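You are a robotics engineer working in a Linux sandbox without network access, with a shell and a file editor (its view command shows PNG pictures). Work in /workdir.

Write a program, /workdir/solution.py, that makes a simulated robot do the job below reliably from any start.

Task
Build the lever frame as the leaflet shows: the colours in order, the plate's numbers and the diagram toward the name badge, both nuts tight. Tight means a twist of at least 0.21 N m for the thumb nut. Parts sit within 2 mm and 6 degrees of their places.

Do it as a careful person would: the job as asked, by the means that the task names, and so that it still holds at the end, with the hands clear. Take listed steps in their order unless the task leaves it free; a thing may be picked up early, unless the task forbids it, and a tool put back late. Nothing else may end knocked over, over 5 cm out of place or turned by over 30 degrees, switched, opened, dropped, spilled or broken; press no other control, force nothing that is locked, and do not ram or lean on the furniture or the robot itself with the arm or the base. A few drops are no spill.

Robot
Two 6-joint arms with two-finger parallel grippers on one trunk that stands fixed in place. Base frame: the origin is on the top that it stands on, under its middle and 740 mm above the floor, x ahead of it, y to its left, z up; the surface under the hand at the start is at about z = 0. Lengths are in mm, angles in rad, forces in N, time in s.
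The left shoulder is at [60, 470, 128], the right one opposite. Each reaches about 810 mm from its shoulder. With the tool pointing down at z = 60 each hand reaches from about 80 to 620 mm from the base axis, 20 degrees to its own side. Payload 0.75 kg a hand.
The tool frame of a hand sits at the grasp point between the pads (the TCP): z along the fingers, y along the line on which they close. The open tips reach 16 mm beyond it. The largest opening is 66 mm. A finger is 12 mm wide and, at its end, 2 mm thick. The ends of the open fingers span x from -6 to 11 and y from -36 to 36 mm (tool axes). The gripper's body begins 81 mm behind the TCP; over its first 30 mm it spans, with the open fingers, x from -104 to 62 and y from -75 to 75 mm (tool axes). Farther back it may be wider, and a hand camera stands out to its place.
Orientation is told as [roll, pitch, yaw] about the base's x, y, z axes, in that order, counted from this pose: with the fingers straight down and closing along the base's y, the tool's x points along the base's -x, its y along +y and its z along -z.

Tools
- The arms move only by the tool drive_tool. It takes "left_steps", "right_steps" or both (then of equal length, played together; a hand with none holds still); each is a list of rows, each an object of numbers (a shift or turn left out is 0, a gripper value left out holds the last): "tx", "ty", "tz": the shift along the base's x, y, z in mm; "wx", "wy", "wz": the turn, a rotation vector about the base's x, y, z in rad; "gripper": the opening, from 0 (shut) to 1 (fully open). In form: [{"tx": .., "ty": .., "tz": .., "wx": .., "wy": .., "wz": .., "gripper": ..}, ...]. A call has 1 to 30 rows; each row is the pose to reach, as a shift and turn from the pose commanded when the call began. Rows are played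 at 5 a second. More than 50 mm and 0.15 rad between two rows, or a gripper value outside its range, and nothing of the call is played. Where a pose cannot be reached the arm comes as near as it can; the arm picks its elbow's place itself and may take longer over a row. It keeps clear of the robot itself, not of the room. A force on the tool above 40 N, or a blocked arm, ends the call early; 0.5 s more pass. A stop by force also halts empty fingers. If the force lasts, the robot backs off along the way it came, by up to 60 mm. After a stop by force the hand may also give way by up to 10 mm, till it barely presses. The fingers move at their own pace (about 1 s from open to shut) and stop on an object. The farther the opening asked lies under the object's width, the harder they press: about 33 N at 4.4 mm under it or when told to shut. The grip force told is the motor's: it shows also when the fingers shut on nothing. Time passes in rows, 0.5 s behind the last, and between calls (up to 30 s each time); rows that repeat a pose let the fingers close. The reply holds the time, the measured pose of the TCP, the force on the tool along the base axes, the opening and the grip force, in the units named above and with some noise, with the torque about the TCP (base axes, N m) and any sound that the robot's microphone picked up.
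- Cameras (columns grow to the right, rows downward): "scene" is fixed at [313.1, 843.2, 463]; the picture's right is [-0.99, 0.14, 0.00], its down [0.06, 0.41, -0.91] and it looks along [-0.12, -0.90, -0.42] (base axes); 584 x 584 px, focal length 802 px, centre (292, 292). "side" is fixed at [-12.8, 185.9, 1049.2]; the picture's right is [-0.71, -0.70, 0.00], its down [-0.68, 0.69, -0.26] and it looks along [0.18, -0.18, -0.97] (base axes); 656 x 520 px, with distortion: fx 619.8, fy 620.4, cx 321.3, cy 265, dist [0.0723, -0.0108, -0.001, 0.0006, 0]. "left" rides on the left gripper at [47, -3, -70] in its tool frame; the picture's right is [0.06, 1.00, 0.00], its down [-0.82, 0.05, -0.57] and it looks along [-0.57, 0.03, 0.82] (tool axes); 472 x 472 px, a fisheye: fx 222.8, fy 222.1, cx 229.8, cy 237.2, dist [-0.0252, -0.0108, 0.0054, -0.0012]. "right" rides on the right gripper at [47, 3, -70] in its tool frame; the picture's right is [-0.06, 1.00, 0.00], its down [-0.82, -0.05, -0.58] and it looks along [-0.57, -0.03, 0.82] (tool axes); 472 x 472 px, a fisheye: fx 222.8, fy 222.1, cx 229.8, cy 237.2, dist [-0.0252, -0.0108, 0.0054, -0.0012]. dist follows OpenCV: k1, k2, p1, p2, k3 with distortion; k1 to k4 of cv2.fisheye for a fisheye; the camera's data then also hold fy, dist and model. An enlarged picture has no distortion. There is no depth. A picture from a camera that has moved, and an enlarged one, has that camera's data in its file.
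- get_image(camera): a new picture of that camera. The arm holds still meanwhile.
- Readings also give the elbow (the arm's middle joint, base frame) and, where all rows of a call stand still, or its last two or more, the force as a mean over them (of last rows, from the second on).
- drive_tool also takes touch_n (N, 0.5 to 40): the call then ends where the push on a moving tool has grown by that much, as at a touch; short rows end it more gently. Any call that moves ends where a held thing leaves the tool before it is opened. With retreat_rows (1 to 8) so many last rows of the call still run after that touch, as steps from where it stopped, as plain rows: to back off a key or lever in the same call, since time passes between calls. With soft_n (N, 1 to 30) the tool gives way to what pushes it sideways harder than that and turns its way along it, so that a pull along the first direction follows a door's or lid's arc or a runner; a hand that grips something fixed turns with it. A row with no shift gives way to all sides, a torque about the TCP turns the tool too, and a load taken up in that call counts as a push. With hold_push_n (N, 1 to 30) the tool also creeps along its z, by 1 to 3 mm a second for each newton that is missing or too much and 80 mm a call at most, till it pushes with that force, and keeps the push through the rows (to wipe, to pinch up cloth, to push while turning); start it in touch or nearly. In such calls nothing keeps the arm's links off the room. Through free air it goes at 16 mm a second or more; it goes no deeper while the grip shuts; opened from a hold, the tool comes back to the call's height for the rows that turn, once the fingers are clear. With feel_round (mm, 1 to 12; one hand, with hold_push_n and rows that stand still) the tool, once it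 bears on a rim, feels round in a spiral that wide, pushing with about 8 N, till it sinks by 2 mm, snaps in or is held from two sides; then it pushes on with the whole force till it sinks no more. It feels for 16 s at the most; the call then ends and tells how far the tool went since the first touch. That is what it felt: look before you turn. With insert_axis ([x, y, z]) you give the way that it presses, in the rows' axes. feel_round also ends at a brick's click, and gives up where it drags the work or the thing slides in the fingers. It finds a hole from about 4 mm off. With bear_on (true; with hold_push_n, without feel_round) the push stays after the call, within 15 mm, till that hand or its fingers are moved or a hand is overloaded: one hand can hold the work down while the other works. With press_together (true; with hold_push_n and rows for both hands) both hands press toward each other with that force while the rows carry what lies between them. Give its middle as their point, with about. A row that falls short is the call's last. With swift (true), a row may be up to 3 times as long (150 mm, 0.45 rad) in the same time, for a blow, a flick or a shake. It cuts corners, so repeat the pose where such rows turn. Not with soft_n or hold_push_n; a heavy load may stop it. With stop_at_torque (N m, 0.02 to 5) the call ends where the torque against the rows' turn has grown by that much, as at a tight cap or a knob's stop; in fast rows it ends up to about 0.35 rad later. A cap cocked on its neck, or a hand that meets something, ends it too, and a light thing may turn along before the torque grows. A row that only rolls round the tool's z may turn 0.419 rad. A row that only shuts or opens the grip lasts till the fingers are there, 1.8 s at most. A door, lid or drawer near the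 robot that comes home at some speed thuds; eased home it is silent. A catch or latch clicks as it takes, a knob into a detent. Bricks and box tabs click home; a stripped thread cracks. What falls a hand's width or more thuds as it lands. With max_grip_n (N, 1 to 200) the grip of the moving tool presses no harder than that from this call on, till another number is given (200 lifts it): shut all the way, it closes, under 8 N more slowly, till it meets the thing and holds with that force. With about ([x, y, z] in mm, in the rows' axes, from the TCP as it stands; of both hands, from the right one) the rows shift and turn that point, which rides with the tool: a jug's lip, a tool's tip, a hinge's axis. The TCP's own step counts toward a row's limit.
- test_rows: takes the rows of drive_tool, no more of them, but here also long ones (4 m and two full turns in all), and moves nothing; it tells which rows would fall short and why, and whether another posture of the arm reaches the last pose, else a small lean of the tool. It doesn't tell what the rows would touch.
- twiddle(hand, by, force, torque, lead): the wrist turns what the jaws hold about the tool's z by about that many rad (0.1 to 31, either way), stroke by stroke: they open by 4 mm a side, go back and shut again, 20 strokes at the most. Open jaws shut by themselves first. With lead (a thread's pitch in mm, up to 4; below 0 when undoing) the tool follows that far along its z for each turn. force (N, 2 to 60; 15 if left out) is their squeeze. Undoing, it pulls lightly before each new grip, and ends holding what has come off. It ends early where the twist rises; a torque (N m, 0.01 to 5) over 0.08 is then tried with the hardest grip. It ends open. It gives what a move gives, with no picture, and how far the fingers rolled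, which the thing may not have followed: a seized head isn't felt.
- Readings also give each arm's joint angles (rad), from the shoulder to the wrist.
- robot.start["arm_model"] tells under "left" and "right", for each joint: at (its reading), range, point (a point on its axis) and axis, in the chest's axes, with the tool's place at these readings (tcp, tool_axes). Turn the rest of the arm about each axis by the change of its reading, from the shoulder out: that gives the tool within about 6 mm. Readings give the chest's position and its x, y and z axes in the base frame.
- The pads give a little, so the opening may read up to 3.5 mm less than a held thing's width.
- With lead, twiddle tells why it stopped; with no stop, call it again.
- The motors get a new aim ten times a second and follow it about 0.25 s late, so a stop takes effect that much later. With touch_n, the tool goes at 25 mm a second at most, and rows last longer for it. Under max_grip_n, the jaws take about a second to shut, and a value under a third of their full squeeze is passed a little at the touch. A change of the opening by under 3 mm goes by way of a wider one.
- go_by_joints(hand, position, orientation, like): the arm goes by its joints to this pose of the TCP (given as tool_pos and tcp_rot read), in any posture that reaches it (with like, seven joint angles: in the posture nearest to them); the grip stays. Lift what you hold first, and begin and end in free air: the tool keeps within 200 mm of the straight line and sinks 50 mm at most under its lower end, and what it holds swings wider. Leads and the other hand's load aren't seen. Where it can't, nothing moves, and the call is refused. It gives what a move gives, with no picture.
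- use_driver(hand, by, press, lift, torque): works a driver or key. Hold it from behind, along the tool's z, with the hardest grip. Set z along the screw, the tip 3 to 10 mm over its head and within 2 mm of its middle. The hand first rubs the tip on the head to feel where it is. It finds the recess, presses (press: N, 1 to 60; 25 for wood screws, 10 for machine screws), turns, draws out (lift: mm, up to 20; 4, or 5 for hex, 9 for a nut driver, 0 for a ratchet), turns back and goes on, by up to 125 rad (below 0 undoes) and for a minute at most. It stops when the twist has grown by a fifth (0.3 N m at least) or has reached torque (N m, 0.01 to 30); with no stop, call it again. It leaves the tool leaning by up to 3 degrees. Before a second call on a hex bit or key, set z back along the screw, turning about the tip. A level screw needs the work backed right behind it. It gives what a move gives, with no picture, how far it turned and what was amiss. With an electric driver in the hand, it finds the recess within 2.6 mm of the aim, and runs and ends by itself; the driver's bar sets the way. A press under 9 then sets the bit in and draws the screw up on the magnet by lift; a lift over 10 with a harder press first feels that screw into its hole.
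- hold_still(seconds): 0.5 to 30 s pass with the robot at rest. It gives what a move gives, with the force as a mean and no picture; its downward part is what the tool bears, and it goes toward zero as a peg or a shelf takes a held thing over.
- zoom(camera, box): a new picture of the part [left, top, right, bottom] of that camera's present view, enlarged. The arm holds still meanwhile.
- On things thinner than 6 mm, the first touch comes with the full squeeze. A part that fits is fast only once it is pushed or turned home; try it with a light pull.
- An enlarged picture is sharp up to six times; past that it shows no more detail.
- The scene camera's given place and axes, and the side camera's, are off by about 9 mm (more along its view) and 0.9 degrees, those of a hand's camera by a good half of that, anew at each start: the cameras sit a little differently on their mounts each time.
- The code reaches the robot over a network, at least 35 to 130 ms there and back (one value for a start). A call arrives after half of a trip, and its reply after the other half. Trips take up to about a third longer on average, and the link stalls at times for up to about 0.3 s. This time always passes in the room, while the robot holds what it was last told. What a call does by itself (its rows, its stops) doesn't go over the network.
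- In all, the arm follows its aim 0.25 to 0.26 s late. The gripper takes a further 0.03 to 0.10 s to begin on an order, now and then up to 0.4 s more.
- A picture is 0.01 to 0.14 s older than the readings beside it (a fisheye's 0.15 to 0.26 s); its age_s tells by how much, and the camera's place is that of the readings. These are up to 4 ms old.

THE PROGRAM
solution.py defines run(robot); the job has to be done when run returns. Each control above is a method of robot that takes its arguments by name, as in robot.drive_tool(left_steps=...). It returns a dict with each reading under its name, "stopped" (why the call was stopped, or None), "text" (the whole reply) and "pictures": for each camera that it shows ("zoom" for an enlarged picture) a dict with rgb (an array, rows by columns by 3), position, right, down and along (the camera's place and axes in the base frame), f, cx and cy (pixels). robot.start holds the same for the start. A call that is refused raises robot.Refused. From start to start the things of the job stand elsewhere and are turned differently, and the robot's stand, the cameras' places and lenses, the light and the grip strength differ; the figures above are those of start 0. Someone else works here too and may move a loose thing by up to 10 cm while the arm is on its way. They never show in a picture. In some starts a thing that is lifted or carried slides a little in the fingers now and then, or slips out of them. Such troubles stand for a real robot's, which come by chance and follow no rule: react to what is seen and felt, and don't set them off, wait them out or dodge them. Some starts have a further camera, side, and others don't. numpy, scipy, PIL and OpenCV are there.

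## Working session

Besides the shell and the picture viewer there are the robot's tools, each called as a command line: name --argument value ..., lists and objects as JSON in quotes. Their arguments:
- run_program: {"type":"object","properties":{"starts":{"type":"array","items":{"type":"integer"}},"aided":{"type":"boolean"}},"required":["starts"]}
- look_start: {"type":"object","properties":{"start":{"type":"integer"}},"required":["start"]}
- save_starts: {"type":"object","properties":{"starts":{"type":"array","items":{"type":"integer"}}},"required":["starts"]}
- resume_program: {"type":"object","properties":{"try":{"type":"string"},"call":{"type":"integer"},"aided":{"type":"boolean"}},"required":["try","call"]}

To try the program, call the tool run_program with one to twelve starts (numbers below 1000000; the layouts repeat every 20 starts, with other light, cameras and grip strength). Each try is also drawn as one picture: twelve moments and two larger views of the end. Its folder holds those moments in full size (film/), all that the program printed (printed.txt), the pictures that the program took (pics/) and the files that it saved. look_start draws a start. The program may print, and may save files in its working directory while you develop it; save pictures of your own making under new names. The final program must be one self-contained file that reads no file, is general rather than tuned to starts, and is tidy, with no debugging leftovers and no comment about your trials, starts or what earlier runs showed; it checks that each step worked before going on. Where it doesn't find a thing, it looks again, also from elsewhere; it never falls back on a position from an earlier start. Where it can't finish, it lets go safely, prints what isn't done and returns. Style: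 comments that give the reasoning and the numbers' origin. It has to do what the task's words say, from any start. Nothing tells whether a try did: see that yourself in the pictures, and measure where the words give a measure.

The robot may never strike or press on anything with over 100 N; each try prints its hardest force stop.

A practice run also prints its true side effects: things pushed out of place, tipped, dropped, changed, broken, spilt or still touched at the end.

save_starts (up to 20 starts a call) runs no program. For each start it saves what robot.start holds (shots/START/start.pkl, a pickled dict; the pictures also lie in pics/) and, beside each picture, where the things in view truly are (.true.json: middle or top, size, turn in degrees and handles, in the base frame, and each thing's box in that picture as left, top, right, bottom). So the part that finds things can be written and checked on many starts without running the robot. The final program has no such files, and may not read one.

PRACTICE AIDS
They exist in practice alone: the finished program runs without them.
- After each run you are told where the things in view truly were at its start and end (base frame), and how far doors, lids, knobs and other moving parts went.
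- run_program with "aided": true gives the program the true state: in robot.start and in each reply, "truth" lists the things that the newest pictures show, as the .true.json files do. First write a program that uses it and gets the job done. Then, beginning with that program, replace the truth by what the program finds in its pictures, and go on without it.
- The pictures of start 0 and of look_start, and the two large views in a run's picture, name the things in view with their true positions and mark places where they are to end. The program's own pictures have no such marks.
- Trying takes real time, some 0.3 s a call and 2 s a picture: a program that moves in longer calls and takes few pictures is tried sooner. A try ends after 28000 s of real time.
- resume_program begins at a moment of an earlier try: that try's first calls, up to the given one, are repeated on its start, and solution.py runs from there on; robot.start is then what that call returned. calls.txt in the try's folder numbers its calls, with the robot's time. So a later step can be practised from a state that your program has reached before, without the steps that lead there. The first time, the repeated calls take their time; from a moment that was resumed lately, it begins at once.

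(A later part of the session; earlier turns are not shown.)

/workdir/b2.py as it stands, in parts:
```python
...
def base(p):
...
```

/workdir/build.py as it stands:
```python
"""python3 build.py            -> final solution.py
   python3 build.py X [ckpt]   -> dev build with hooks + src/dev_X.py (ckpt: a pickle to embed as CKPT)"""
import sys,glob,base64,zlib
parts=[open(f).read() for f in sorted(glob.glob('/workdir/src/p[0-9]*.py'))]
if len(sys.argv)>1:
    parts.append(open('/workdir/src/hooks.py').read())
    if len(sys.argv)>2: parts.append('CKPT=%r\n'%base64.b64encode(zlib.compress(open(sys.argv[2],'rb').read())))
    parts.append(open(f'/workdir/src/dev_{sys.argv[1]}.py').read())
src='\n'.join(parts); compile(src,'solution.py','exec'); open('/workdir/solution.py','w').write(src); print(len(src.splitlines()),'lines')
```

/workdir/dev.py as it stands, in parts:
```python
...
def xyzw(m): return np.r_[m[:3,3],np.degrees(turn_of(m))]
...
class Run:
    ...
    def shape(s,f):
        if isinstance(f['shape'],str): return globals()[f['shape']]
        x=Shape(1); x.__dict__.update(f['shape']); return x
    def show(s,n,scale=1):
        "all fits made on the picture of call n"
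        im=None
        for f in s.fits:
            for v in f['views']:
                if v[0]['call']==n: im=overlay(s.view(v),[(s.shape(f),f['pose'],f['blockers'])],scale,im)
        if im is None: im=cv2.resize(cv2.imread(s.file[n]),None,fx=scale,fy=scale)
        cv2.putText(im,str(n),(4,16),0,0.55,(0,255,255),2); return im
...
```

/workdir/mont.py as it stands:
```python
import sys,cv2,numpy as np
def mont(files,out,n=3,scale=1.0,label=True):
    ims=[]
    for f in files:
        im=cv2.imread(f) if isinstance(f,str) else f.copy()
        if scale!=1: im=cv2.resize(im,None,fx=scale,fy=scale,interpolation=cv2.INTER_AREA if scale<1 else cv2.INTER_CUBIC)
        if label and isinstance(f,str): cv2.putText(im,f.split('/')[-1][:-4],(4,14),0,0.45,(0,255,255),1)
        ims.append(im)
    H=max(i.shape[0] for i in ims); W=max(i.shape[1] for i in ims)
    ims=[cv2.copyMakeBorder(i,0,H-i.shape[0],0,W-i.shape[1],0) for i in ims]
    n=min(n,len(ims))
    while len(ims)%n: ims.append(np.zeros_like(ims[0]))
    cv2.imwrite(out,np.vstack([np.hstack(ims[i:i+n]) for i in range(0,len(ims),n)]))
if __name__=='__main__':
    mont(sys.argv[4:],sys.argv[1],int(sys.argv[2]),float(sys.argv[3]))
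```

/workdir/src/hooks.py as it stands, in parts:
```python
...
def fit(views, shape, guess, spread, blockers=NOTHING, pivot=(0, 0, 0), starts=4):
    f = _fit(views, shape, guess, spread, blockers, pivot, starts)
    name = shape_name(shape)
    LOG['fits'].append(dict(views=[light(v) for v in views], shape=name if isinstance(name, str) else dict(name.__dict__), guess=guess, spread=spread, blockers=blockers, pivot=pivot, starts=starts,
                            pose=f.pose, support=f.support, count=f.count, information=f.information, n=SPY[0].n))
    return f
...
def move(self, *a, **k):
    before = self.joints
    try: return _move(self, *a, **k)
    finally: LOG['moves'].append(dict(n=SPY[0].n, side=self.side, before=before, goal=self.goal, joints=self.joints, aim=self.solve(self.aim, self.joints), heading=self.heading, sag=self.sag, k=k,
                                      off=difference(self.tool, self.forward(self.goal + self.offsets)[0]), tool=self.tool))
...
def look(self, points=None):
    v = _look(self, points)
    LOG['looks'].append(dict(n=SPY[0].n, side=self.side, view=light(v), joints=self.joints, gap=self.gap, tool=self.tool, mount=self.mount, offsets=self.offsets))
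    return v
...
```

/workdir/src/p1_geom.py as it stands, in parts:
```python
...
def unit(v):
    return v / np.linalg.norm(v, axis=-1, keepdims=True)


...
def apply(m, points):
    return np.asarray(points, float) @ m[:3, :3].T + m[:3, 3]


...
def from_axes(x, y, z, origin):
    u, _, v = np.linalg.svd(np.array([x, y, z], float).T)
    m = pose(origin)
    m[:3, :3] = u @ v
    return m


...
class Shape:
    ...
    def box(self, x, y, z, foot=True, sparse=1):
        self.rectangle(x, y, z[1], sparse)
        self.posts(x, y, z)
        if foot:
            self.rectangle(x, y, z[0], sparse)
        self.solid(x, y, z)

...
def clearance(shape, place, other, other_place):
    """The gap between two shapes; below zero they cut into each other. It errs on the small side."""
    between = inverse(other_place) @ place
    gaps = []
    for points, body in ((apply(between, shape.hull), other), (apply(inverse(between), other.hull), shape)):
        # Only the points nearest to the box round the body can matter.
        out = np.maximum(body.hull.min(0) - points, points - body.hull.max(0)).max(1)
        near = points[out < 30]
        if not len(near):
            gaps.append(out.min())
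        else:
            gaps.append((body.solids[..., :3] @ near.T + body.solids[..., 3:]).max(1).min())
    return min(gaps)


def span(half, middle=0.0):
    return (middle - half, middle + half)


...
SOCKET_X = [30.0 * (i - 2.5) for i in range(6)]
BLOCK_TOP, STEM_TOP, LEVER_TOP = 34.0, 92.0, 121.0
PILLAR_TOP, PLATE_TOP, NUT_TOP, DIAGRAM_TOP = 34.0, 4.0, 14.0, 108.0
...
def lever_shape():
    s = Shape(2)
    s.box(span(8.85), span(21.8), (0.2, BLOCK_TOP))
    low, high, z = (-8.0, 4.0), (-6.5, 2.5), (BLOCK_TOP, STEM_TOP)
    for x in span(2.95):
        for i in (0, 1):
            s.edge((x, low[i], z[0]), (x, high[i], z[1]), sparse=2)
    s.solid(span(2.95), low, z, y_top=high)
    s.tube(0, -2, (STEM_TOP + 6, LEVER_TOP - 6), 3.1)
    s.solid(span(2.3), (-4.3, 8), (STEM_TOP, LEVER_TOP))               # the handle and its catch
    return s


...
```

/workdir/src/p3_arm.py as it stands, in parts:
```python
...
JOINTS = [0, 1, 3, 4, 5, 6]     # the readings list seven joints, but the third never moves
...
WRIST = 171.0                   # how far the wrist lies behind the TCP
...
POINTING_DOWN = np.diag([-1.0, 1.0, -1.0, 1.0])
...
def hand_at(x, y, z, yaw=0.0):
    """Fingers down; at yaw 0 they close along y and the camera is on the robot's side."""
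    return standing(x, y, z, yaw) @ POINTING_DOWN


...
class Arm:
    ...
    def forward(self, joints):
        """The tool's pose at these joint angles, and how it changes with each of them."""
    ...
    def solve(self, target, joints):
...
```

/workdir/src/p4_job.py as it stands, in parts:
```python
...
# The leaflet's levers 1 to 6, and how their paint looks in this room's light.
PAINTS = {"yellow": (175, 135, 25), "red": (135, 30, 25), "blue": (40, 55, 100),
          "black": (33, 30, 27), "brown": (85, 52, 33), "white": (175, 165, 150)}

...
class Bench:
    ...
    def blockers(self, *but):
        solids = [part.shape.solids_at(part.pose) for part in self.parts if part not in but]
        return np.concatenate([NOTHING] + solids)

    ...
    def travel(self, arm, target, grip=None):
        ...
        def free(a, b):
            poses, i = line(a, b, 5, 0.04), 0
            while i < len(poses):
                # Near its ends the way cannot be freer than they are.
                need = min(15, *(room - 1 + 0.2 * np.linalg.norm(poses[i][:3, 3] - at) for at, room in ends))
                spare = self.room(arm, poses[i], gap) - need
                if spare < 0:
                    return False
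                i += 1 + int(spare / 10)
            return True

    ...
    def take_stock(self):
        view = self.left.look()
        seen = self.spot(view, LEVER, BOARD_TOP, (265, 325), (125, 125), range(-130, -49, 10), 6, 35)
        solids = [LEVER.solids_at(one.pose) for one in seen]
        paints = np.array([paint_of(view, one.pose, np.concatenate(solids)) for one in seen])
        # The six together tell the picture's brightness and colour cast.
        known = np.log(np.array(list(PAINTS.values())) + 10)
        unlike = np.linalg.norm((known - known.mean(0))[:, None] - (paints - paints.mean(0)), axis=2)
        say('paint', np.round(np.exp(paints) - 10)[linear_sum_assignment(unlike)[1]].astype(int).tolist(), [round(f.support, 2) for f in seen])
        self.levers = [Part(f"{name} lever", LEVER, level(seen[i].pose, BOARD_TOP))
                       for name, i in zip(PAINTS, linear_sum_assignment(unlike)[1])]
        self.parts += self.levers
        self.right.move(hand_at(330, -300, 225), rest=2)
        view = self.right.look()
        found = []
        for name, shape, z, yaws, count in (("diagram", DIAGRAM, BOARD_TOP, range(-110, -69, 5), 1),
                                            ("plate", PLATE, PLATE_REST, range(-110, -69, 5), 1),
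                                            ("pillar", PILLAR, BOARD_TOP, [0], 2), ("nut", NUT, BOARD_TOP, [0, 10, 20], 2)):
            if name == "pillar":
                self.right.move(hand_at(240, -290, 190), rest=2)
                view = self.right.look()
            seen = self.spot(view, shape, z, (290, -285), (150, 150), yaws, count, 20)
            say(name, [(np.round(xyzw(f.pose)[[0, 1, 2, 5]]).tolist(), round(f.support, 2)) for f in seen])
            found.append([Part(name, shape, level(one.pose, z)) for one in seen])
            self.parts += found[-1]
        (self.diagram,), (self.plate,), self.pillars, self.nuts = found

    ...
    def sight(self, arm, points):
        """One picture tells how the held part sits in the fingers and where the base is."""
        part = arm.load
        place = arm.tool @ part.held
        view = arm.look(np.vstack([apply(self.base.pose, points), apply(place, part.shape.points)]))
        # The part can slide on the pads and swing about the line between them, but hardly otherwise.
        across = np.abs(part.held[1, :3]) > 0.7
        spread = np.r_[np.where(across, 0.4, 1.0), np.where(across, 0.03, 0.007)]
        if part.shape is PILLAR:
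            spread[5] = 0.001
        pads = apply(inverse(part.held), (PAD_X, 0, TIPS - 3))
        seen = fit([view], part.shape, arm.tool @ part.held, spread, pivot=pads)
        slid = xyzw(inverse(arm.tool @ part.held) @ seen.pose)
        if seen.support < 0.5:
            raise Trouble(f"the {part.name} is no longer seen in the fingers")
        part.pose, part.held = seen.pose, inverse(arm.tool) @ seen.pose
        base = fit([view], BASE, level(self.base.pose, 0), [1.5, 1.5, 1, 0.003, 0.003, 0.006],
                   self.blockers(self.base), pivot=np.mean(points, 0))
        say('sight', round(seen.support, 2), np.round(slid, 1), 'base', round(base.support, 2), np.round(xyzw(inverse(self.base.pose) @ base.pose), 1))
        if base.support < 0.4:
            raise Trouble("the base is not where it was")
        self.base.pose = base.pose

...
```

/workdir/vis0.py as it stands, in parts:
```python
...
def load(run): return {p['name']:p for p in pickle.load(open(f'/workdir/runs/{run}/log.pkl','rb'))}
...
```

```bash
cd /workdir && python3 - <<'E'
p='src/p1_geom.py'; s=open(p).read()
s=s.replace("""            gaps.append((body.solids[..., :3] @ near.T + body.solids[..., 3:]).max(1).min())
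""","""            beyond = body.solids[..., :3] @ near.T + body.solids[..., 3:]
            gaps.append((np.linalg.norm(beyond.clip(0), axis=1) + beyond.max(1).clip(max=0)).min())
""")
s=s.replace('''below zero they cut into each other. It errs on the small side."""''','''below zero they cut into each other."""''')
s=s.replace("BLOCK_TOP, STEM_TOP, LEVER_TOP = 34.0, 92.0, 121.0","BLOCK_TOP, STEM_TOP, LEVER_TOP = 34.8, 93.0, 121.0")
s=s.replace("s.box(span(8.85), span(21.8), (0.2, BLOCK_TOP))","s.box(span(8.9), span(21.8), (0.5, BLOCK_TOP))")
open(p,'w').write(s)
p='src/p4_job.py'; s=open(p).read()
s=s.replace("room - 1 + 0.2 * np.linalg.norm(poses[i][:3, 3] - at)","room - 3 + 0.1 * np.linalg.norm(poses[i][:3, 3] - at)")
s=s.replace("""        self.right.move(hand_at(330, -300, 225), rest=2)
""","""        self.right.move(hand_at(245, -290, 195), rest=2)
""")
s=s.replace("""            if name == "pillar":
                self.right.move(hand_at(240, -290, 190), rest=2)
                view = self.right.look()
""","")
s=s.replace("""        place = arm.tool @ part.held
        view = arm.look(np.vstack([apply(self.base.pose, points), apply(place, part.shape.points)]))
""","""        foot = part.shape.hull[part.shape.hull[:, 2] < 40]
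        view = arm.look(np.vstack([apply(self.base.pose, points), apply(arm.tool @ part.held, foot)]))
""")
s=s.replace("seen = fit([view], part.shape, arm.tool @ part.held, spread, pivot=pads)","seen = fit([view], part.shape, arm.tool @ part.held, spread, self.blockers(part), pads)")
s=s.replace('''"yellow": (175, 135, 25), "red": (135, 30, 25), "blue": (40, 55, 100),
          "black": (33, 30, 27), "brown": (85, 52, 33), "white": (175, 165, 150)''','''"yellow": (160, 125, 28), "red": (125, 35, 28), "blue": (48, 56, 85),
          "black": (42, 39, 35), "brown": (85, 54, 34), "white": (180, 170, 155)''')
open(p,'w').write(s)
E
python3 build.py a
```

```text
1205 lines
```

run_program --starts '[16,17]' --aided true

```text
start 16: the program ran to its end; ended at 290 s after 186 calls; force stops 0; side effects: none; picture: runs/014_start16/film.png
truly, at the start (base frame, mm): lever frame base middle [286.0, 68.0, 36.0], turned -85.0 degrees; yellow signal lever middle [317.0, 326.0, 67.0], turned -95.0 degrees; red signal lever middle [236.0, 389.0, 67.0], turned -95.0 degrees; blue signal lever middle [312.0, 270.0, 67.0], turned -95.0 degrees; black signal lever middle [231.0, 333.0, 67.0], turned -95.0 degrees; brown signal lever middle [321.0, 382.0, 67.0], turned -95.0 degrees; white signal lever middle [227.0, 277.0, 67.0], turned -95.0 degrees; slotted plate middle [285.0, -277.0, 21.0], turned -89.0 degrees; spacer pillar middle [202.0, -164.0, 23.0], turned -89.0 degrees; spacer pillar middle [203.0, -214.0, 23.0], turned -89.0 degrees; track diagram middle [375.0, -275.0, 60.0], turned -89.0 degrees; thumb nut middle [209.0, -319.0, 13.0], turned 91.0 degrees; thumb nut middle [210.0, -384.0, 13.0], turned 91.0 degrees; lever frame leaflet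 middle [493.0, 63.0, 133.0], turned -89.0 degrees; lever board middle [274.0, 330.0, 7.0], turned -95.0 degrees; fittings board middle [290.0, -277.0, 10.0], turned -89.0 degrees
truly, at the end (base frame, mm): lever frame base middle [286.0, 68.0, 36.0], turned -85.0 degrees; yellow signal lever middle [261.0, 141.0, 79.0], turned -85.0 degrees; red signal lever middle [263.0, 111.0, 79.0], turned -85.0 degrees; blue signal lever middle [266.0, 82.0, 79.0], turned -85.0 degrees; black signal lever middle [269.0, 52.0, 79.0], turned -85.0 degrees; brown signal lever middle [272.0, 22.0, 79.0], turned -85.0 degrees; white signal lever middle [274.0, -8.0, 79.0], turned -85.0 degrees; slotted plate middle [285.0, -277.0, 21.0], turned -89.0 degrees; spacer pillar middle [139.0, -5.0, 17.0], turned -62.0 degrees; spacer pillar middle [203.0, -214.0, 23.0], turned -89.0 degrees; track diagram middle [375.0, -275.0, 60.0], turned -89.0 degrees; thumb nut middle [209.0, -319.0, 13.0], turned 91.0 degrees; thumb nut middle [210.0, -384.0, 13.0], turned 91.0 degrees; fittings board middle [290.0, -277.0, 10.0], turned -89.0 degrees; lever frame leaflet middle [493.0, 63.0, 133.0], turned -89.0 degrees; lever board middle [274.0, 330.0, 7.0], turned -95.0 degrees
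ow lever [ 0.1 -0.1 -0.5 0.5 -0.3 0.2] [-1.1, 2.5, 1.0]
[57 91s] check red lever 0.95 [-0.4 -0.8 0. -0. 0.2 -0.3]
[65 100s] gap 5.0 33.0 [-0.7 -0.4 -2.3 0.2 -0.8 -0.4]
[70 109s] sight 0.92 [-0.6 6.2 0.4 3.5 0. 0.6] base 0.93 [-0. 0. -0.3 0.1 -0. 0. ]
[77 119s] sight 0.93 [ 0.4 -0.2 0.3 0.4 -0.2 0.2] base 0.87 [0.4 0. 0.4 0. 0. 0. ]
[77 119s] SEAT red lever [ 0.1 -0.5 -0.1 0.5 -0.3 0.2] [-2.2, 3.1, -0.1]
[81 125s] check blue lever 0.91 [-0. 0.3 0.1 0. 0.1 1.4]
[89 134s] gap 5.0 33.1 [-2.7 0.7 -2.6 0.3 -0.5 -0. ]
[94 143s] sight 0.93 [-0.4 0.8 -0. 1. 0.1 0.1] base 0.92 [-0.3 0.1 -0.1 0.1 0. -0. ]
[100 152s] sight 0.86 [ 1.1 0.4 -0.5 0.3 -0.8 -0. ] base 0.86 [ 0.1 -0.3 -0.1 -0. -0. 0. ]
[100 152s] SEAT blue lever [-0.1 0.1 1.2 0.6 -1.3 0. ] [-1.5, 2.8, -1.4]
[104 158s] check black lever 0.96 [-1.3 -0.4 0.3 0.1 0.2 1.2]
[112 167s] gap 4.8 32.7 [-0.2 -1.1 -2.7 -0.1 -0.2 0. ]
[117 176s] sight 0.89 [-0.5 0.5 0.4 0.3 -0. 0.2] base 0.92 [-0.4 0.2 -0.1 0.1 0. -0. ]
[124 186s] sight 0.81 [ 1.5 -1.1 1.9 -0.7 -0.9 0. ] base 0.9 [ 0.1 -0.1 0.3 -0.1 0. 0. ]
[124 186s] SEAT black lever [ 0.4 -1.9 2.3 -0.4 -1.3 0.1] [-1.2, 2.6, -1.5]
[128 193s] check brown lever 0.76 [ 0. -0. 0.9 0.1 -0. 1.2]
[131 197s] gap 4.9 33.4 [-0.2 -0.4 -0.2 -0. 0.1 -0.7]
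[136 210s] sight 0.89 [-0.8 0.9 0. 1.2 0.3 0.7] base 0.9 [-0. -0.2 -0.4 0.1 -0. 0. ]
[143 220s] sight 0.81 [ 0.9 1.8 -0.6 1.3 -0.7 0.2] base 0.87 [ 0.2 0.2 0.6 -0.1 0. -0. ]
[143 220s] SEAT brown lever [-0.1 1.7 -0.7 1.5 -0.8 -0. ] [-1.8, 4.3, -1.7]
[147 226s] check white lever 0.85 [-0. 0.1 -0. -0.3 -0.1 0.1]
[151 231s] gap 5.0 32.5 [ 0.3 -1. -0. 0.1 0.3 0.5]
[156 240s] sight 0.89 [-0.6 0.4 -0.1 0.2 0.1 -0.3] base 0.89 [ 0.1 0. -0.5 0.2 -0.1 0. ]
[163 249s] sight 0.87 [ 0.8 0.4 -0.1 0.1 -0.6 -0.2] base 0.85 [-0. -0.2 -0. -0.2 0. -0.1]
[163 249s] SEAT white lever [ 0.1 -0.4 0.7 0.3 -0.9 -0.1] [-1.8, 6.3, -1.4]
checkpoint levers call 167 t 256.6
[169 260s] check pillar 0.7 [ 1.1 1. 1.5 0.4 -0. 0. ]
[175 267s] gap 16.3 33.2 [-0.7 0.2 0.8 0.1 0.2 0.1]
[186 290s] check pillar 0.0 [0. 0. 0. 0. 0. 0.]
Traceback (most recent call last):
  File "solution.py", line 1085, in set_pillar
    self.pick(arm, pillar, grasp, 18, turns)
    ~~~~~~~~~^^^^^^^^^^^^^^^^^^^^^^^^^^^^^^^
  File "solution.py", line 987, in pick
    self.check(arm, part)
    ~~~~~~~~~~^^^^^^^^^^^
  File "solution.py", line 969, in check
    raise Trouble(f"the {part.name} is not where it was")
<run_path>.Trouble: the pillar is not where it was
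calls 186 time 290.0 real 309

start 17: the program ran to its end; ended at 373 s after 225 calls; force stops 0; side effects: none; picture: runs/014_start17/film.png
truly, at the start (base frame, mm): lever frame base middle [275.0, 68.0, 36.0], turned -84.0 degrees; yellow signal lever middle [323.0, 330.0, 67.0], turned -90.0 degrees; red signal lever middle [237.0, 386.0, 67.0], turned -90.0 degrees; blue signal lever middle [323.0, 274.0, 67.0], turned -90.0 degrees; black signal lever middle [237.0, 330.0, 67.0], turned -90.0 degrees; brown signal lever middle [323.0, 386.0, 67.0], turned -90.0 degrees; white signal lever middle [237.0, 274.0, 67.0], turned -90.0 degrees; slotted plate middle [276.0, -288.0, 21.0], turned -90.0 degrees; spacer pillar middle [195.0, -173.0, 23.0], turned -90.0 degrees; spacer pillar middle [195.0, -223.0, 23.0], turned -90.0 degrees; track diagram middle [366.0, -287.0, 60.0], turned -90.0 degrees; thumb nut middle [199.0, -328.0, 13.0], turned 90.0 degrees; thumb nut middle [199.0, -393.0, 13.0], turned 90.0 degrees; lever frame leaflet middle [489.0, 49.0, 133.0], turned -90.0 degrees; lever board middle [280.0, 330.0, 7.0], turned -90.0 degrees; fittings board middle [280.0, -288.0, 10.0], turned -90.0 degrees
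truly, at the end (base frame, mm): lever frame base middle [275.0, 68.0, 36.0], turned -84.0 degrees; yellow signal lever middle [249.0, 141.0, 79.0], turned -84.0 degrees; red signal lever middle [253.0, 111.0, 79.0], turned -84.0 degrees; blue signal lever middle [256.0, 82.0, 79.0], turned -84.0 degrees; black signal lever middle [259.0, 52.0, 79.0], turned -84.0 degrees; brown signal lever middle [261.0, 22.0, 79.0], turned -84.0 degrees; white signal lever middle [265.0, -8.0, 79.0], turned -84.0 degrees; slotted plate middle [275.0, -288.0, 21.0], turned -90.0 degrees; spacer pillar middle [244.0, 188.0, 35.0], turned 137.0 degrees; spacer pillar middle [269.0, -55.0, 35.0], turned 5.0 degrees; track diagram middle [365.0, -287.0, 60.0], turned -90.0 degrees; thumb nut middle [199.0, -328.0, 13.0], turned 90.0 degrees; thumb nut middle [199.0, -393.0, 13.0], turned 90.0 degrees; fittings board middle [280.0, -288.0, 10.0], turned -90.0 degrees; lever board middle [280.0, 331.0, 7.0], turned -90.0 degrees; lever frame leaflet middle [489.0, 49.0, 133.0], turned -90.0 degrees
.8 -0.2 0.3 0.1]
[86 143s] sight 0.91 [-0.8 1. -0.8 0.2 0.1 -0.1] base 0.92 [ 0.1 1.7 0.2 0. -0.1 0. ]
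[91 151s] sight 0.83 [ 0.5 0.6 -1.6 0.5 -0.3 0.1] base 0.92 [-0.3 -1.7 -0.3 -0.1 0.1 -0. ]
[91 151s] SEAT blue lever [-0.2 1. -2.1 0.6 -0.6 0.1] [-1.8, 3.8, -0.6]
[95 158s] check black lever 0.96 [-2. -0.4 0.6 -0.1 0.1 1. ]
[100 164s] gap 5.2 24.1 [-1.1 0. -0.3 0.2 -0.2 -0. ]
[105 174s] sight 0.93 [-0.1 -2. -1.4 -1. -0.3 0.8] base 0.9 [-0.2 0.4 -0.3 0.1 -0.1 0. ]
[109 182s] sight 0.88 [ 1. 0.8 0.8 0.8 -0.7 -0.2] base 0.88 [ 0. -0.3 0.5 -0. 0. 0. ]
[109 182s] SEAT black lever [ 0.2 -0. 0.5 0.9 -0.8 -0.3] [-2.2, 3.5, -0.8]
[113 188s] check brown lever 0.89 [-0.9 -1. 0.7 -0.1 0.2 0.3]
[116 193s] gap 5.2 24.0 [-0.5 0.2 -0.4 0.1 0.2 -0. ]
[121 206s] sight 0.89 [-0.6 1.5 -0.1 1.1 0.1 0. ] base 0.88 [ 0.2 0.7 -0.1 0.1 0.1 0. ]
[128 216s] sight 0.83 [ 0.9 2.9 0.7 3.1 -0.5 -0.2] base 0.87 [-0.2 -0.4 0.1 -0. -0. -0. ]
[128 216s] SEAT brown lever [-0.1 1.9 0.7 3.1 -0.5 -0.3] [-2.4, 4.2, -1.0]
[132 223s] check white lever 0.9 [-0.6 0.6 -0.7 0.1 -0. -0. ]
[140 233s] gap 5.3 23.7 [ 0.9 0.6 -2.2 0.8 -0.4 -0.6]
[145 243s] sight 0.9 [ 0.1 0.1 0. -0.6 -0.1 0.2] base 0.8 [-0.1 0.1 -0.5 0.2 -0.1 0.1]
[150 251s] sight 0.86 [-0.1 -1. -0.3 -0.9 0.2 0. ] base 0.88 [ 0. -0.2 0.9 -0.2 0.2 0.2]
[150 251s] SEAT white lever [-0.2 -1.1 1. -0.6 -0.2 -0. ] [-1.7, 4.9, -1.8]
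checkpoint levers call 154 t 258.5
[156 262s] check pillar 0.74 [-0. 2. 1.5 0. -0.5 -0. ]
[164 271s] gap 16.1 23.9 [ 0.1 -0.9 -1.5 -0.1 0. -0. ]
[175 300s] check pillar 0.69 [ 2.3 3.3 1.6 0.1 -0.2 -0. ]
[180 306s] gap 16.6 24.1 [-0.5 0.2 -0.8 0.1 0. 0.3]
[185 314s] sight 0.68 [-0.3 0.5 -0.4 0.1 1.5 -0. ] base 0.92 [ 0.8 -1. -0.6 -0.2 -0.1 -0.2]
[192 321s] over [ 1.1 0.8 76.1 0.2 -0.5 0. ]
[193 324s] PILLAR [ 0.2 0. 64.7 0. -0.1 0.1] [1.3, -1.5, 1.5]
[195 327s] sight 0.85 [ 1.8 0. -0.7 -0.1 -2.1 -0. ] base 0.91 [ 0.2 0.1 -0. -0. -0. 0.1]
[195 327s] DOWN [ 2.5 -0.4 18.3 0.1 -2.5 -0.1] [2.3, -3.0, 3.5]
[200 336s] check pillar 0.63 [ 1.3 1.1 0.8 -0.1 -0. -0. ]
[208 346s] gap 16.8 24.0 [-1.1 1.1 -1.7 -0.1 -0.4 0. ]
[213 353s] sight 0.82 [-0.9 -0.2 1.4 -0.2 0.4 0. ] base 0.94 [-1. -0.1 0.7 -0. 0. -0.2]
[218 359s] over [ 0.2 0.2 75.4 0. 0. 0.1]
[219 361s] PILLAR [ 0.2 0.5 67. -0.1 -0.4 0.2] [-0.4, 1.0, 0.8]
[221 364s] sight 0.82 [ 1.7 -0.2 -0.8 -0.8 -2.1 -0. ] base 0.84 [ 0.2 -0.2 -0.3 0.1 0. 0.1]
[221 364s] DOWN [ 1.6 0. 21.8 -1.2 -2.7 -0.1] [1.5, 2.8, 2.7]
checkpoint pillars call 225 t 372.8
calls 225 time 372.8 real 391
```

```bash
cd /workdir && python3 - <<'E'
from dev import *
r=Run('014_start16')
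last=None
for n,tr in r.truth:
    if n<167: continue
    p=[(t['centre'],t['yaw'],t['tilt']) for t in tr if t['name']=='spacer pillar']
    if p!=last: print(n,p); last=p
for m in r.moves:
    if m['n']>167 or 80<m['n']<90: print(m['n'],m['side'],xyzw(m['tool']@POINTING_DOWN),m['off'][:3],m['k'])
r2=Run('014_start17')
mont([r.show(169),r.show(186)]+[r2.show(n) for n in (156,175,185,195,213,221)],'v/a.png',4); print('ok')
E
```

```text
167 [([202.0, -164.0, 23.0], -89.0, 0), ([203.0, -214.0, 23.0], -89.0, 0)]
176 [([203.0, -163.0, 39.0], -95.0, 1), ([203.0, -214.0, 23.0], -89.0, 0)]
177 [([203.0, -161.0, 56.0], -95.0, 1), ([203.0, -214.0, 23.0], -89.0, 0)]
178 [([175.0, 27.0, 44.0], -60.0, 0), ([203.0, -214.0, 23.0], -89.0, 0)]
179 [([175.0, 27.0, 18.0], -59.0, 0), ([203.0, -214.0, 23.0], -89.0, 0)]
180 [([177.0, 30.0, 20.0], -59.0, 1), ([203.0, -214.0, 23.0], -89.0, 0)]
181 [([177.0, 29.0, 17.0], -60.0, 0), ([203.0, -214.0, 23.0], -89.0, 0)]
185 [([139.0, -5.0, 17.0], -62.0, 0), ([203.0, -214.0, 23.0], -89.0, 0)]
82 left [309.84 267.68 103.22   0.1    0.24  -4.38] [-2.63 -0.46  0.22] {'pace': 12}
83 left [312.47 266.6  102.62   0.1    0.18  -4.2 ] [-0.06 -1.52 -0.38] {'pace': 10}
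84 left [312.27 267.21 104.5   -0.13  -0.16  -3.98] [-0.24 -0.91  1.51] {'pace': 10}
85 left [311.76 267.79 102.11   0.22   0.24  -3.8 ] [-0.73 -0.34 -0.89] {'pace': 10}
86 left [312.05 268.79 104.09   0.08  -0.06  -4.49] [-0.42  0.65  1.09] {'pace': 10}
87 left [311.87 268.28 101.22   0.19   0.32  -4.88] [-0.61  0.19 -1.78] {'pace': 10}
88 left [313.69 269.28 104.3   -0.18  -0.2   -5.01] [1.21 1.14 1.3 ] {'pace': 10}
168 right [ 200.06 -170.09   70.45   -0.05    0.28   59.73] [-1.4  -6.2  -3.25] {'grip': 40, 'rest': 2}
170 right [ 200.58 -166.32   42.92   -0.02    0.25   60.2 ] [-0.55 -3.86 -0.08] {'pace': 12}
171 right [ 202.23 -162.52   42.57    0.09    0.19   60.48] [ 1.08 -0.04 -0.42] {'pace': 10}
172 right [ 201.35 -162.82   43.37    0.14    0.23   60.77] [ 0.17 -0.35  0.37] {'pace': 10}
173 right [ 200.51 -162.38   43.9    -0.07   -0.07   60.19] [-0.62  0.08  0.9 ] {'pace': 10}
174 right [ 201.07 -162.29   43.38    0.06   -0.06   60.08] [-0.05  0.13  0.38] {'pace': 10}
176 right [ 202.1  -162.31   57.6    -0.6     0.23   59.73] [ 0.81 -0.52 -0.6 ] {'pace': 6, 'rest': 0}
177 right [ 201.98 -160.03   75.07   -0.03   -0.1    59.41] [0.7  1.76 0.87] {}
178 right [172.51  29.01  63.21  -0.4    0.91  95.06] [-1.69 -1.33 -7.99] {'grip': None, 'rest': 2}
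179 right [172.31  29.12  37.77  -0.3    0.53  95.23] [-1.89 -1.23 -3.43] {'pace': 12}
180 right [174.28  31.34  39.74  -0.2   -0.01  95.23] [ 0.04  1.05 -1.47] {'pace': 10}
181 right [173.95  30.33  36.53  -0.09  -0.09  95.26] [-0.25 -0.01  1.84] {'touching': True, 'pace': 2}
183 right [174.46  29.78  72.83  -0.49   0.37  95.24] [ 0.69  0.05 -3.03] {'pace': 12}
184 right [ 291.88 -299.34  231.13    0.53   -1.16   -0.05] [1.88 0.66 6.13] {'grip': None, 'rest': 2}
185 left [ 171.63   24.62   66.03    0.2     1.22 -144.8 ] [ 0.27  0.63 -1.67] {'grip': 40, 'rest': 2}
ok
```

View /workdir/v/a.png

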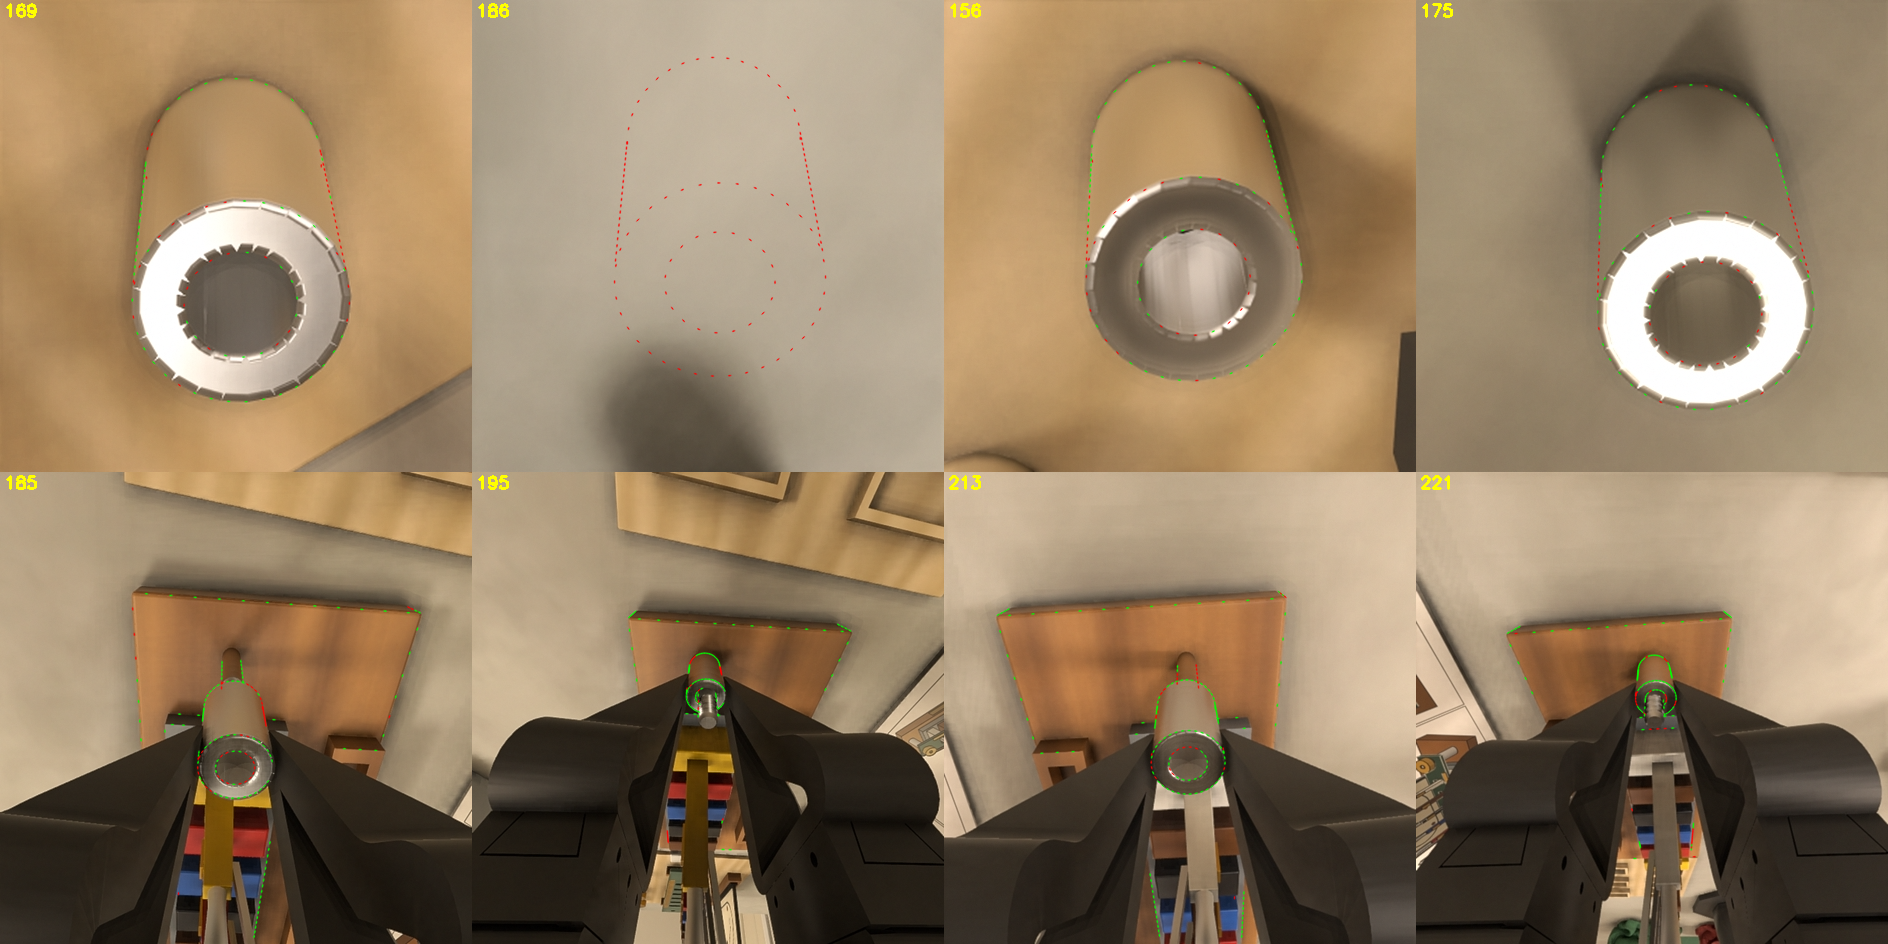

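```bash
cd /workdir && cat > t11.py <<'E'
from dev import *
np.set_printoptions(precision=1,suppress=True,linewidth=200)
for name,lo,hi in(('014_start16',79,100),('014_start17',196,220)):
    r=Run(name)
    for m in r.moves:
        if lo<=m['n']<=hi and not m['k'].get('touching'):
            print(m['n'],m['side'][0],'want',(m['goal']-m['before']).clip(-.099,.099)*1e3,'got',(m['joints']-m['before']).clip(-.099,.099)*1e3,'aim-q',(m['aim']-m['joints'])*1e3,''.join('-0+'[int(h)+1] for h in m['heading']))
E
python3 t11.py
```

```text
79 l want [ -0.  -36.6 -99.   -1.3  99.    6.6] got [ -1.3 -33.4 -99.   -1.2  99.    5.3] aim-q [  1.5 -23.5  -4.2  -2.4  -7.9   6.6] ----++
80 l want [-99.  -99.   99.  -40.6 -99.  -99. ] got [-99.  -99.   99.  -37.8 -99.  -99. ] aim-q [  7.  -14.2  14.5  -5.3 -20.6  14.3] --+---
82 l want [  4.7  72.1  99.   -1.9 -99.   30.6] got [ 10.2  69.   99.   -0.7 -99.   38.2] aim-q [  4.1   8.7   9.8  -5.4 -22.9   4.6] +++--+
83 l want [-6.3  5.8 -6.   0.  -0.   0. ] got [-2.1  8.8 -8.2 -0.7 -1.3  1.2] aim-q [ -2.9   4.5   0.2  -4.2 -19.8   6.4] -+---+
84 l want [-3.7 -3.8  3.1  0.  -0.  -0. ] got [-0.9 -8.7  3.4 -0.3 -1.8  3.2] aim-q [ -4.1 -12.4  12.   -4.1 -18.5   3.7] --+--+
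85 l want [-2.7  3.8  1.   0.  -0.  -0. ] got [ 0.1  6.8  0.7 -0.9  1.8  3.5] aim-q [ -5.6   5.6  12.4  -3.4 -21.1   1.4] -++--+
86 l want [ -2.6  -3.8   1.2   0.6  -3.2 -15.6] got [ -2.2  -7.6   1.8  -1.3   0.  -13.8] aim-q [ -4.9 -12.3  11.7  -1.8 -23.6  -1. ] --+---
87 l want [ 0.8  5.8 -2.8  0.   0.  -0. ] got [ 0.1  8.7  0.2  2.6 -2.4 -7.9] aim-q [  1.    6.2  -4.1  -5.2 -19.9   7.6] ++----
88 l want [-0.8 -4.4 -1.4 -0.  -0.   0. ] got [-5.9 -8.8 -0.9 -0.1 -1.5 -7.9] aim-q [  0.7 -11.2  -3.4  -4.  -19.4  12.4] ------
90 l want [  0.  -21.  -33.3   0.   54.3  -0. ] got [  0.8 -15.8 -38.3  -2.1  54.    6.3] aim-q [ -2.1 -18.2   1.8  -2.  -15.6   2.9] ----+-
91 l want [ -0.8 -23.4 -30.9   2.1  54.4  -6.4] got [  0.8 -20.6 -35.6  -0.7  57.4   0.5] aim-q [ -3.4 -18.9   4.5   2.9 -18.7  -1.4] ---++-
92 l want [ 99.   99.  -99.  -15.1  99.   99. ] got [ 99.   99.  -99.  -12.8  99.   99. ] aim-q [  4.2  -4.2  12.9  -0.5 -30.5   5.1] -+-+--
93 l want [  0.5 -74.2  99.  -12.5 -99.    2. ] got [  2.4 -68.2  99.  -12.3 -99.   -1.7] aim-q [  4.5 -29.5  19.3  -2.8 -25.8   7.2] +-+---
95 l want [-11.6   2.8   5.9  18.8 -11.3 -13.6] got [ -9.2   2.   11.3  18.8 -17.8 -11.3] aim-q [ -2.2  -3.2  14.9   0.2 -19.7   3.4] -+++--
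96 l want [-2.6 -3.6  1.1  0.  -0.  -0. ] got [ 1.  -0.2 -0.9 -2.  -0.3  4.5] aim-q [ -4.8 -29.9  19.    2.3 -22.   -0.1] --++--
97 l want [-2.4 -3.8  2.5  0.  -0.  -0. ] got [-1.8 -2.5  1.7  1.1 -1.2 -3.2] aim-q [ -4.  -29.8  19.    0.4 -21.    4.9] --++--
98 l want [-1.2 -1.8  1.8  0.  -0.  -0. ] got [-0.2 -0.7  0.6  0.   0.  -0.2] aim-q [ -4.7 -30.5  19.8   0.8 -21.5   3.8] --++--
197 l want [ -0.  -81.9 -85.5  -2.1  99.    4.1] got [  0.8 -87.5 -80.1  -5.3  99.    4.7] aim-q [  3.2  -9.6  -5.8  -3.3 -15.1   7.6] +---+-
198 l want [-99.  -99.  -99.  -16.7  99.   99. ] got [-99.  -99.  -99.  -18.2  99.   99. ] aim-q [ -2.2 -11.5   4.8  -0.1 -16.4  10.8] ---+++
199 r want [ 99.   99.   99.    9.2 -99.   99. ] got [ 99.   99.   99.    3.3 -99.   99. ] aim-q [-10.2  13.9   5.9   7.8 -20.7 -10.3] ++++-+
201 r want [-13.8  81.5  34.9   7.  -99.  -18.4] got [-21.7  72.5  36.9  10.7 -99.  -26. ] aim-q [ -3.1  19.1   7.1   1.8 -26.7   1.4] -+++--
202 r want [ 5.7 13.  -6.7  0.   0.  -0. ] got [ -1.2  11.6  -6.9   4.6   0.8 -10. ] aim-q [  5.6  16.9  -5.   -1.4 -24.7   8.4] ++-+--
203 r want [ 4.1  1.8 -0.4  0.  -0.  -0. ] got [ 0.8  0.4 -0.9  0.   0.5 -0.2] aim-q [  6.1  17.7  -4.5   0.5 -24.9   4.6] ++-+--
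204 r want [ 3.3  1.7  0.2  0.  -0.   0. ] got [ 3.6  1.1 -0.5  1.1 -0.1 -1. ] aim-q [  4.5  17.8  -4.   -0.6 -24.6   5.5] ++-+--
205 r want [ 4.6 -4.1  6.3 -9.4 -8.2 18.9] got [  5.8 -13.5  10.5  -8.3  -7.6  16. ] aim-q [  3.4   3.9   4.5  -4.3 -25.3  10. ] +-+--+
206 r want [-1.9  9.8 -4.6 -0.   0.   0. ] got [ 0.1 13.3 -0.3 -4.3 -5.6  3.1] aim-q [ -3.1  19.6 -11.1   0.4 -19.4   5.8] -+---+
207 r want [ 0.5 -6.7 -0.5  0.  -0.  -0. ] got [ 0.3 -6.9 -4.4 -0.9  2.8  2.6] aim-q [  2.9  -1.8  -5.5  -0.4 -24.4   4.4] +----+
209 r want [ -0.  -35.4 -24.6   0.3  60.   -0.5] got [  2.7 -35.4 -25.3  -1.9  61.5   2.2] aim-q [  0.1  -1.9  -6.4   1.4 -20.8   2.7] +---++
210 r want [ -2.7 -32.  -26.8   2.4  58.   -3.2] got [ -5.5 -28.3 -31.9   4.9  63.   -4.9] aim-q [ -0.9  -5.6  -1.5   1.1 -25.3   5.5] ---+++
211 r want [ 45.9  99.  -99.    8.9  99.  -99. ] got [ 45.7  99.  -99.   12.7  99.  -99. ] aim-q [  3.2   4.3  -6.4  -1.7 -18.3   3.8] ++-++-
212 r want [  0.3  -5.8  27.4  -3.7 -34.1   0.8] got [ -0.7   0.6  26.   -1.9 -35.   -4.8] aim-q [  4.1 -19.3   9.1  -5.1 -23.4   8.9] +-+---
214 r want [  1.7   4.    1.9   6.  -12.3   9.3] got [ 0.9 11.2 -7.   5.1 -8.6  7.1] aim-q [  4.4  -1.   17.5  -0.4 -27.4  11. ] ++++-+
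215 r want [ 1.2 -5.2  5.7 -0.  -0.   0. ] got [-0.3 -1.1  5.2  1.2 -2.1 -0.5] aim-q [  5.6 -25.2  14.4  -1.9 -23.8  10.6] +-++-+
216 r want [ 0.9 -5.3  2.4 -0.  -0.   0. ] got [ 1.4 -2.   2.8  1.1 -2.5  1.2] aim-q [  4.5 -26.9  13.8  -2.5 -22.2   9.1] +-++-+
217 r want [-1.1 -4.7  1.8  0.  -0.  -0. ] got [ 0.1 -1.6  0.9  0.   0.7  0.1] aim-q [ -1.5 -28.6  14.8  -2.1 -23.9   9.5] --++-+
218 r want [-1.2 -2.7  0.2  0.  -0.  -0. ] got [ 0.1 -2.3 -1.8 -1.2  2.1  0.3] aim-q [ -2.3 -27.8  16.5  -0.9 -25.7   9.2] --++-+
```

```bash
cd /workdir && cat > t12.py <<'E'
from dev import *
np.set_printoptions(precision=1,suppress=True,linewidth=200)
S=pickle.load(open('shots/0/start.pkl','rb'))
def arm(side):
    a=object.__new__(Arm); m=S['arm_model'][side]; ch=np.array(S['chest position'])
    a.home=np.array(m['at'])[JOINTS]; a.points=np.array(m['point'])[JOINTS]+ch; a.axes=unit(np.array(m['axis'])[JOINTS]); a.home_tool=from_axes(*m['tool_axes'],m['tcp']+ch); return a
A=dict(left=arm('left'),right=arm('right'))
def feats(a,q):
    T,J=a.forward(q); w=T[:3,:3]@[0,0,-WRIST+60]
    return -(J[2]+np.cross(J[3:].T,w)[:,2])/400
for name in sorted(glob.glob('runs/01[24]*')):
    r=Run(name[5:])
    for side in A:
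        M=[m for m in r.moves if m['side']==side and not m['k'].get('touching') and m['k'].get('rest',1)>0]
        if len(M)<15: continue
        G=np.array([feats(A[side],m['joints']) for m in M]); E=np.array([m['aim']-m['joints'] for m in M])*1e3; H=np.array([m['heading'] for m in M]); D=np.array([m['joints']-m['before'] for m in M])*1e3
        small=np.array([m['k'].get('pace',35)<=12 for m in M]); out=f'{name[5:]} {side[0]} n={len(M)} '
        for j in(0,1,2):
            ok=(D[:,j]*H[:,j]>1)&small; g=G[:,j]-[0,.9,.6][j] if j else G[:,1]-.9
            X=np.c_[1+0*g,g,H[:,j],H[:,j]*g]; c=np.linalg.solve(X[ok].T@X[ok]+np.diag([.001,.01,.001,.01]),X[ok].T@E[ok,j]); res=E[:,j]-X@c
            out+=f'| j{j} {c} sd {res[ok].std():.1f} big {(res*H[:,j])[~small].mean():.1f}+-{(res*H[:,j])[~small].std():.1f} '
        print(out); 
print(G.min(0),G.max(0))
E
python3 t12.py
```

```text
012_start10 l n=38 | j0 [ 0.4 -2.   1.7  1.1] sd 0.8 big -0.2+-1.6 | j1 [ -2.8 -24.3   9.5  24.6] sd 1.0 big 1.6+-4.2 | j2 [ 2.7  1.1  7.1 -1.7] sd 3.2 big 1.7+-4.6 
012_start11 l n=64 | j0 [-0.2  3.2  2.2 -0.5] sd 1.7 big 0.1+-2.6 | j1 [ -2.  -51.   10.    9.8] sd 2.1 big 1.6+-5.2 | j2 [ 2.8 26.   6.5 -0.9] sd 4.0 big -0.1+-5.2 
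014_start16 l n=101 | j0 [1.7 0.8 2.7 1.2] sd 2.1 big -0.5+-5.0 | j1 [ -7.4 -30.1   9.9   7.7] sd 3.6 big 2.3+-5.9 | j2 [ 8.6 -4.   5.   8.6] sd 5.5 big 3.0+-7.9 
014_start16 r n=19 | j0 [ 3.3 -4.1  2.6  4.3] sd 1.1 big 0.0+-5.5 | j1 [  1.5 -35.5  12.5   9.8] sd 1.9 big 5.7+-10.3 | j2 [  4.4 -16.7   4.5 -12.6] sd 2.0 big 11.7+-16.4 
014_start17 l n=104 | j0 [-1.2 -0.3  2.6  2.5] sd 2.1 big -0.3+-3.4 | j1 [ -3.2 -35.6  10.7   9.3] sd 2.9 big 1.2+-4.1 | j2 [ 3.2 26.1  4.9  2.9] sd 3.3 big 2.3+-6.1 
014_start17 r n=39 | j0 [-0.8  2.6  2.  -1.1] sd 2.3 big -0.4+-3.4 | j1 [  1.6 -39.8  11.5  13.9] sd 3.5 big 3.6+-9.0 | j2 [ 0.3  8.6  5.5 19.8] sd 3.3 big -0.4+-10.0 
[-0.   0.6  0.6 -0.  -0.  -0. ] [-0.   1.4  0.8  0.   0.   0. ]
```

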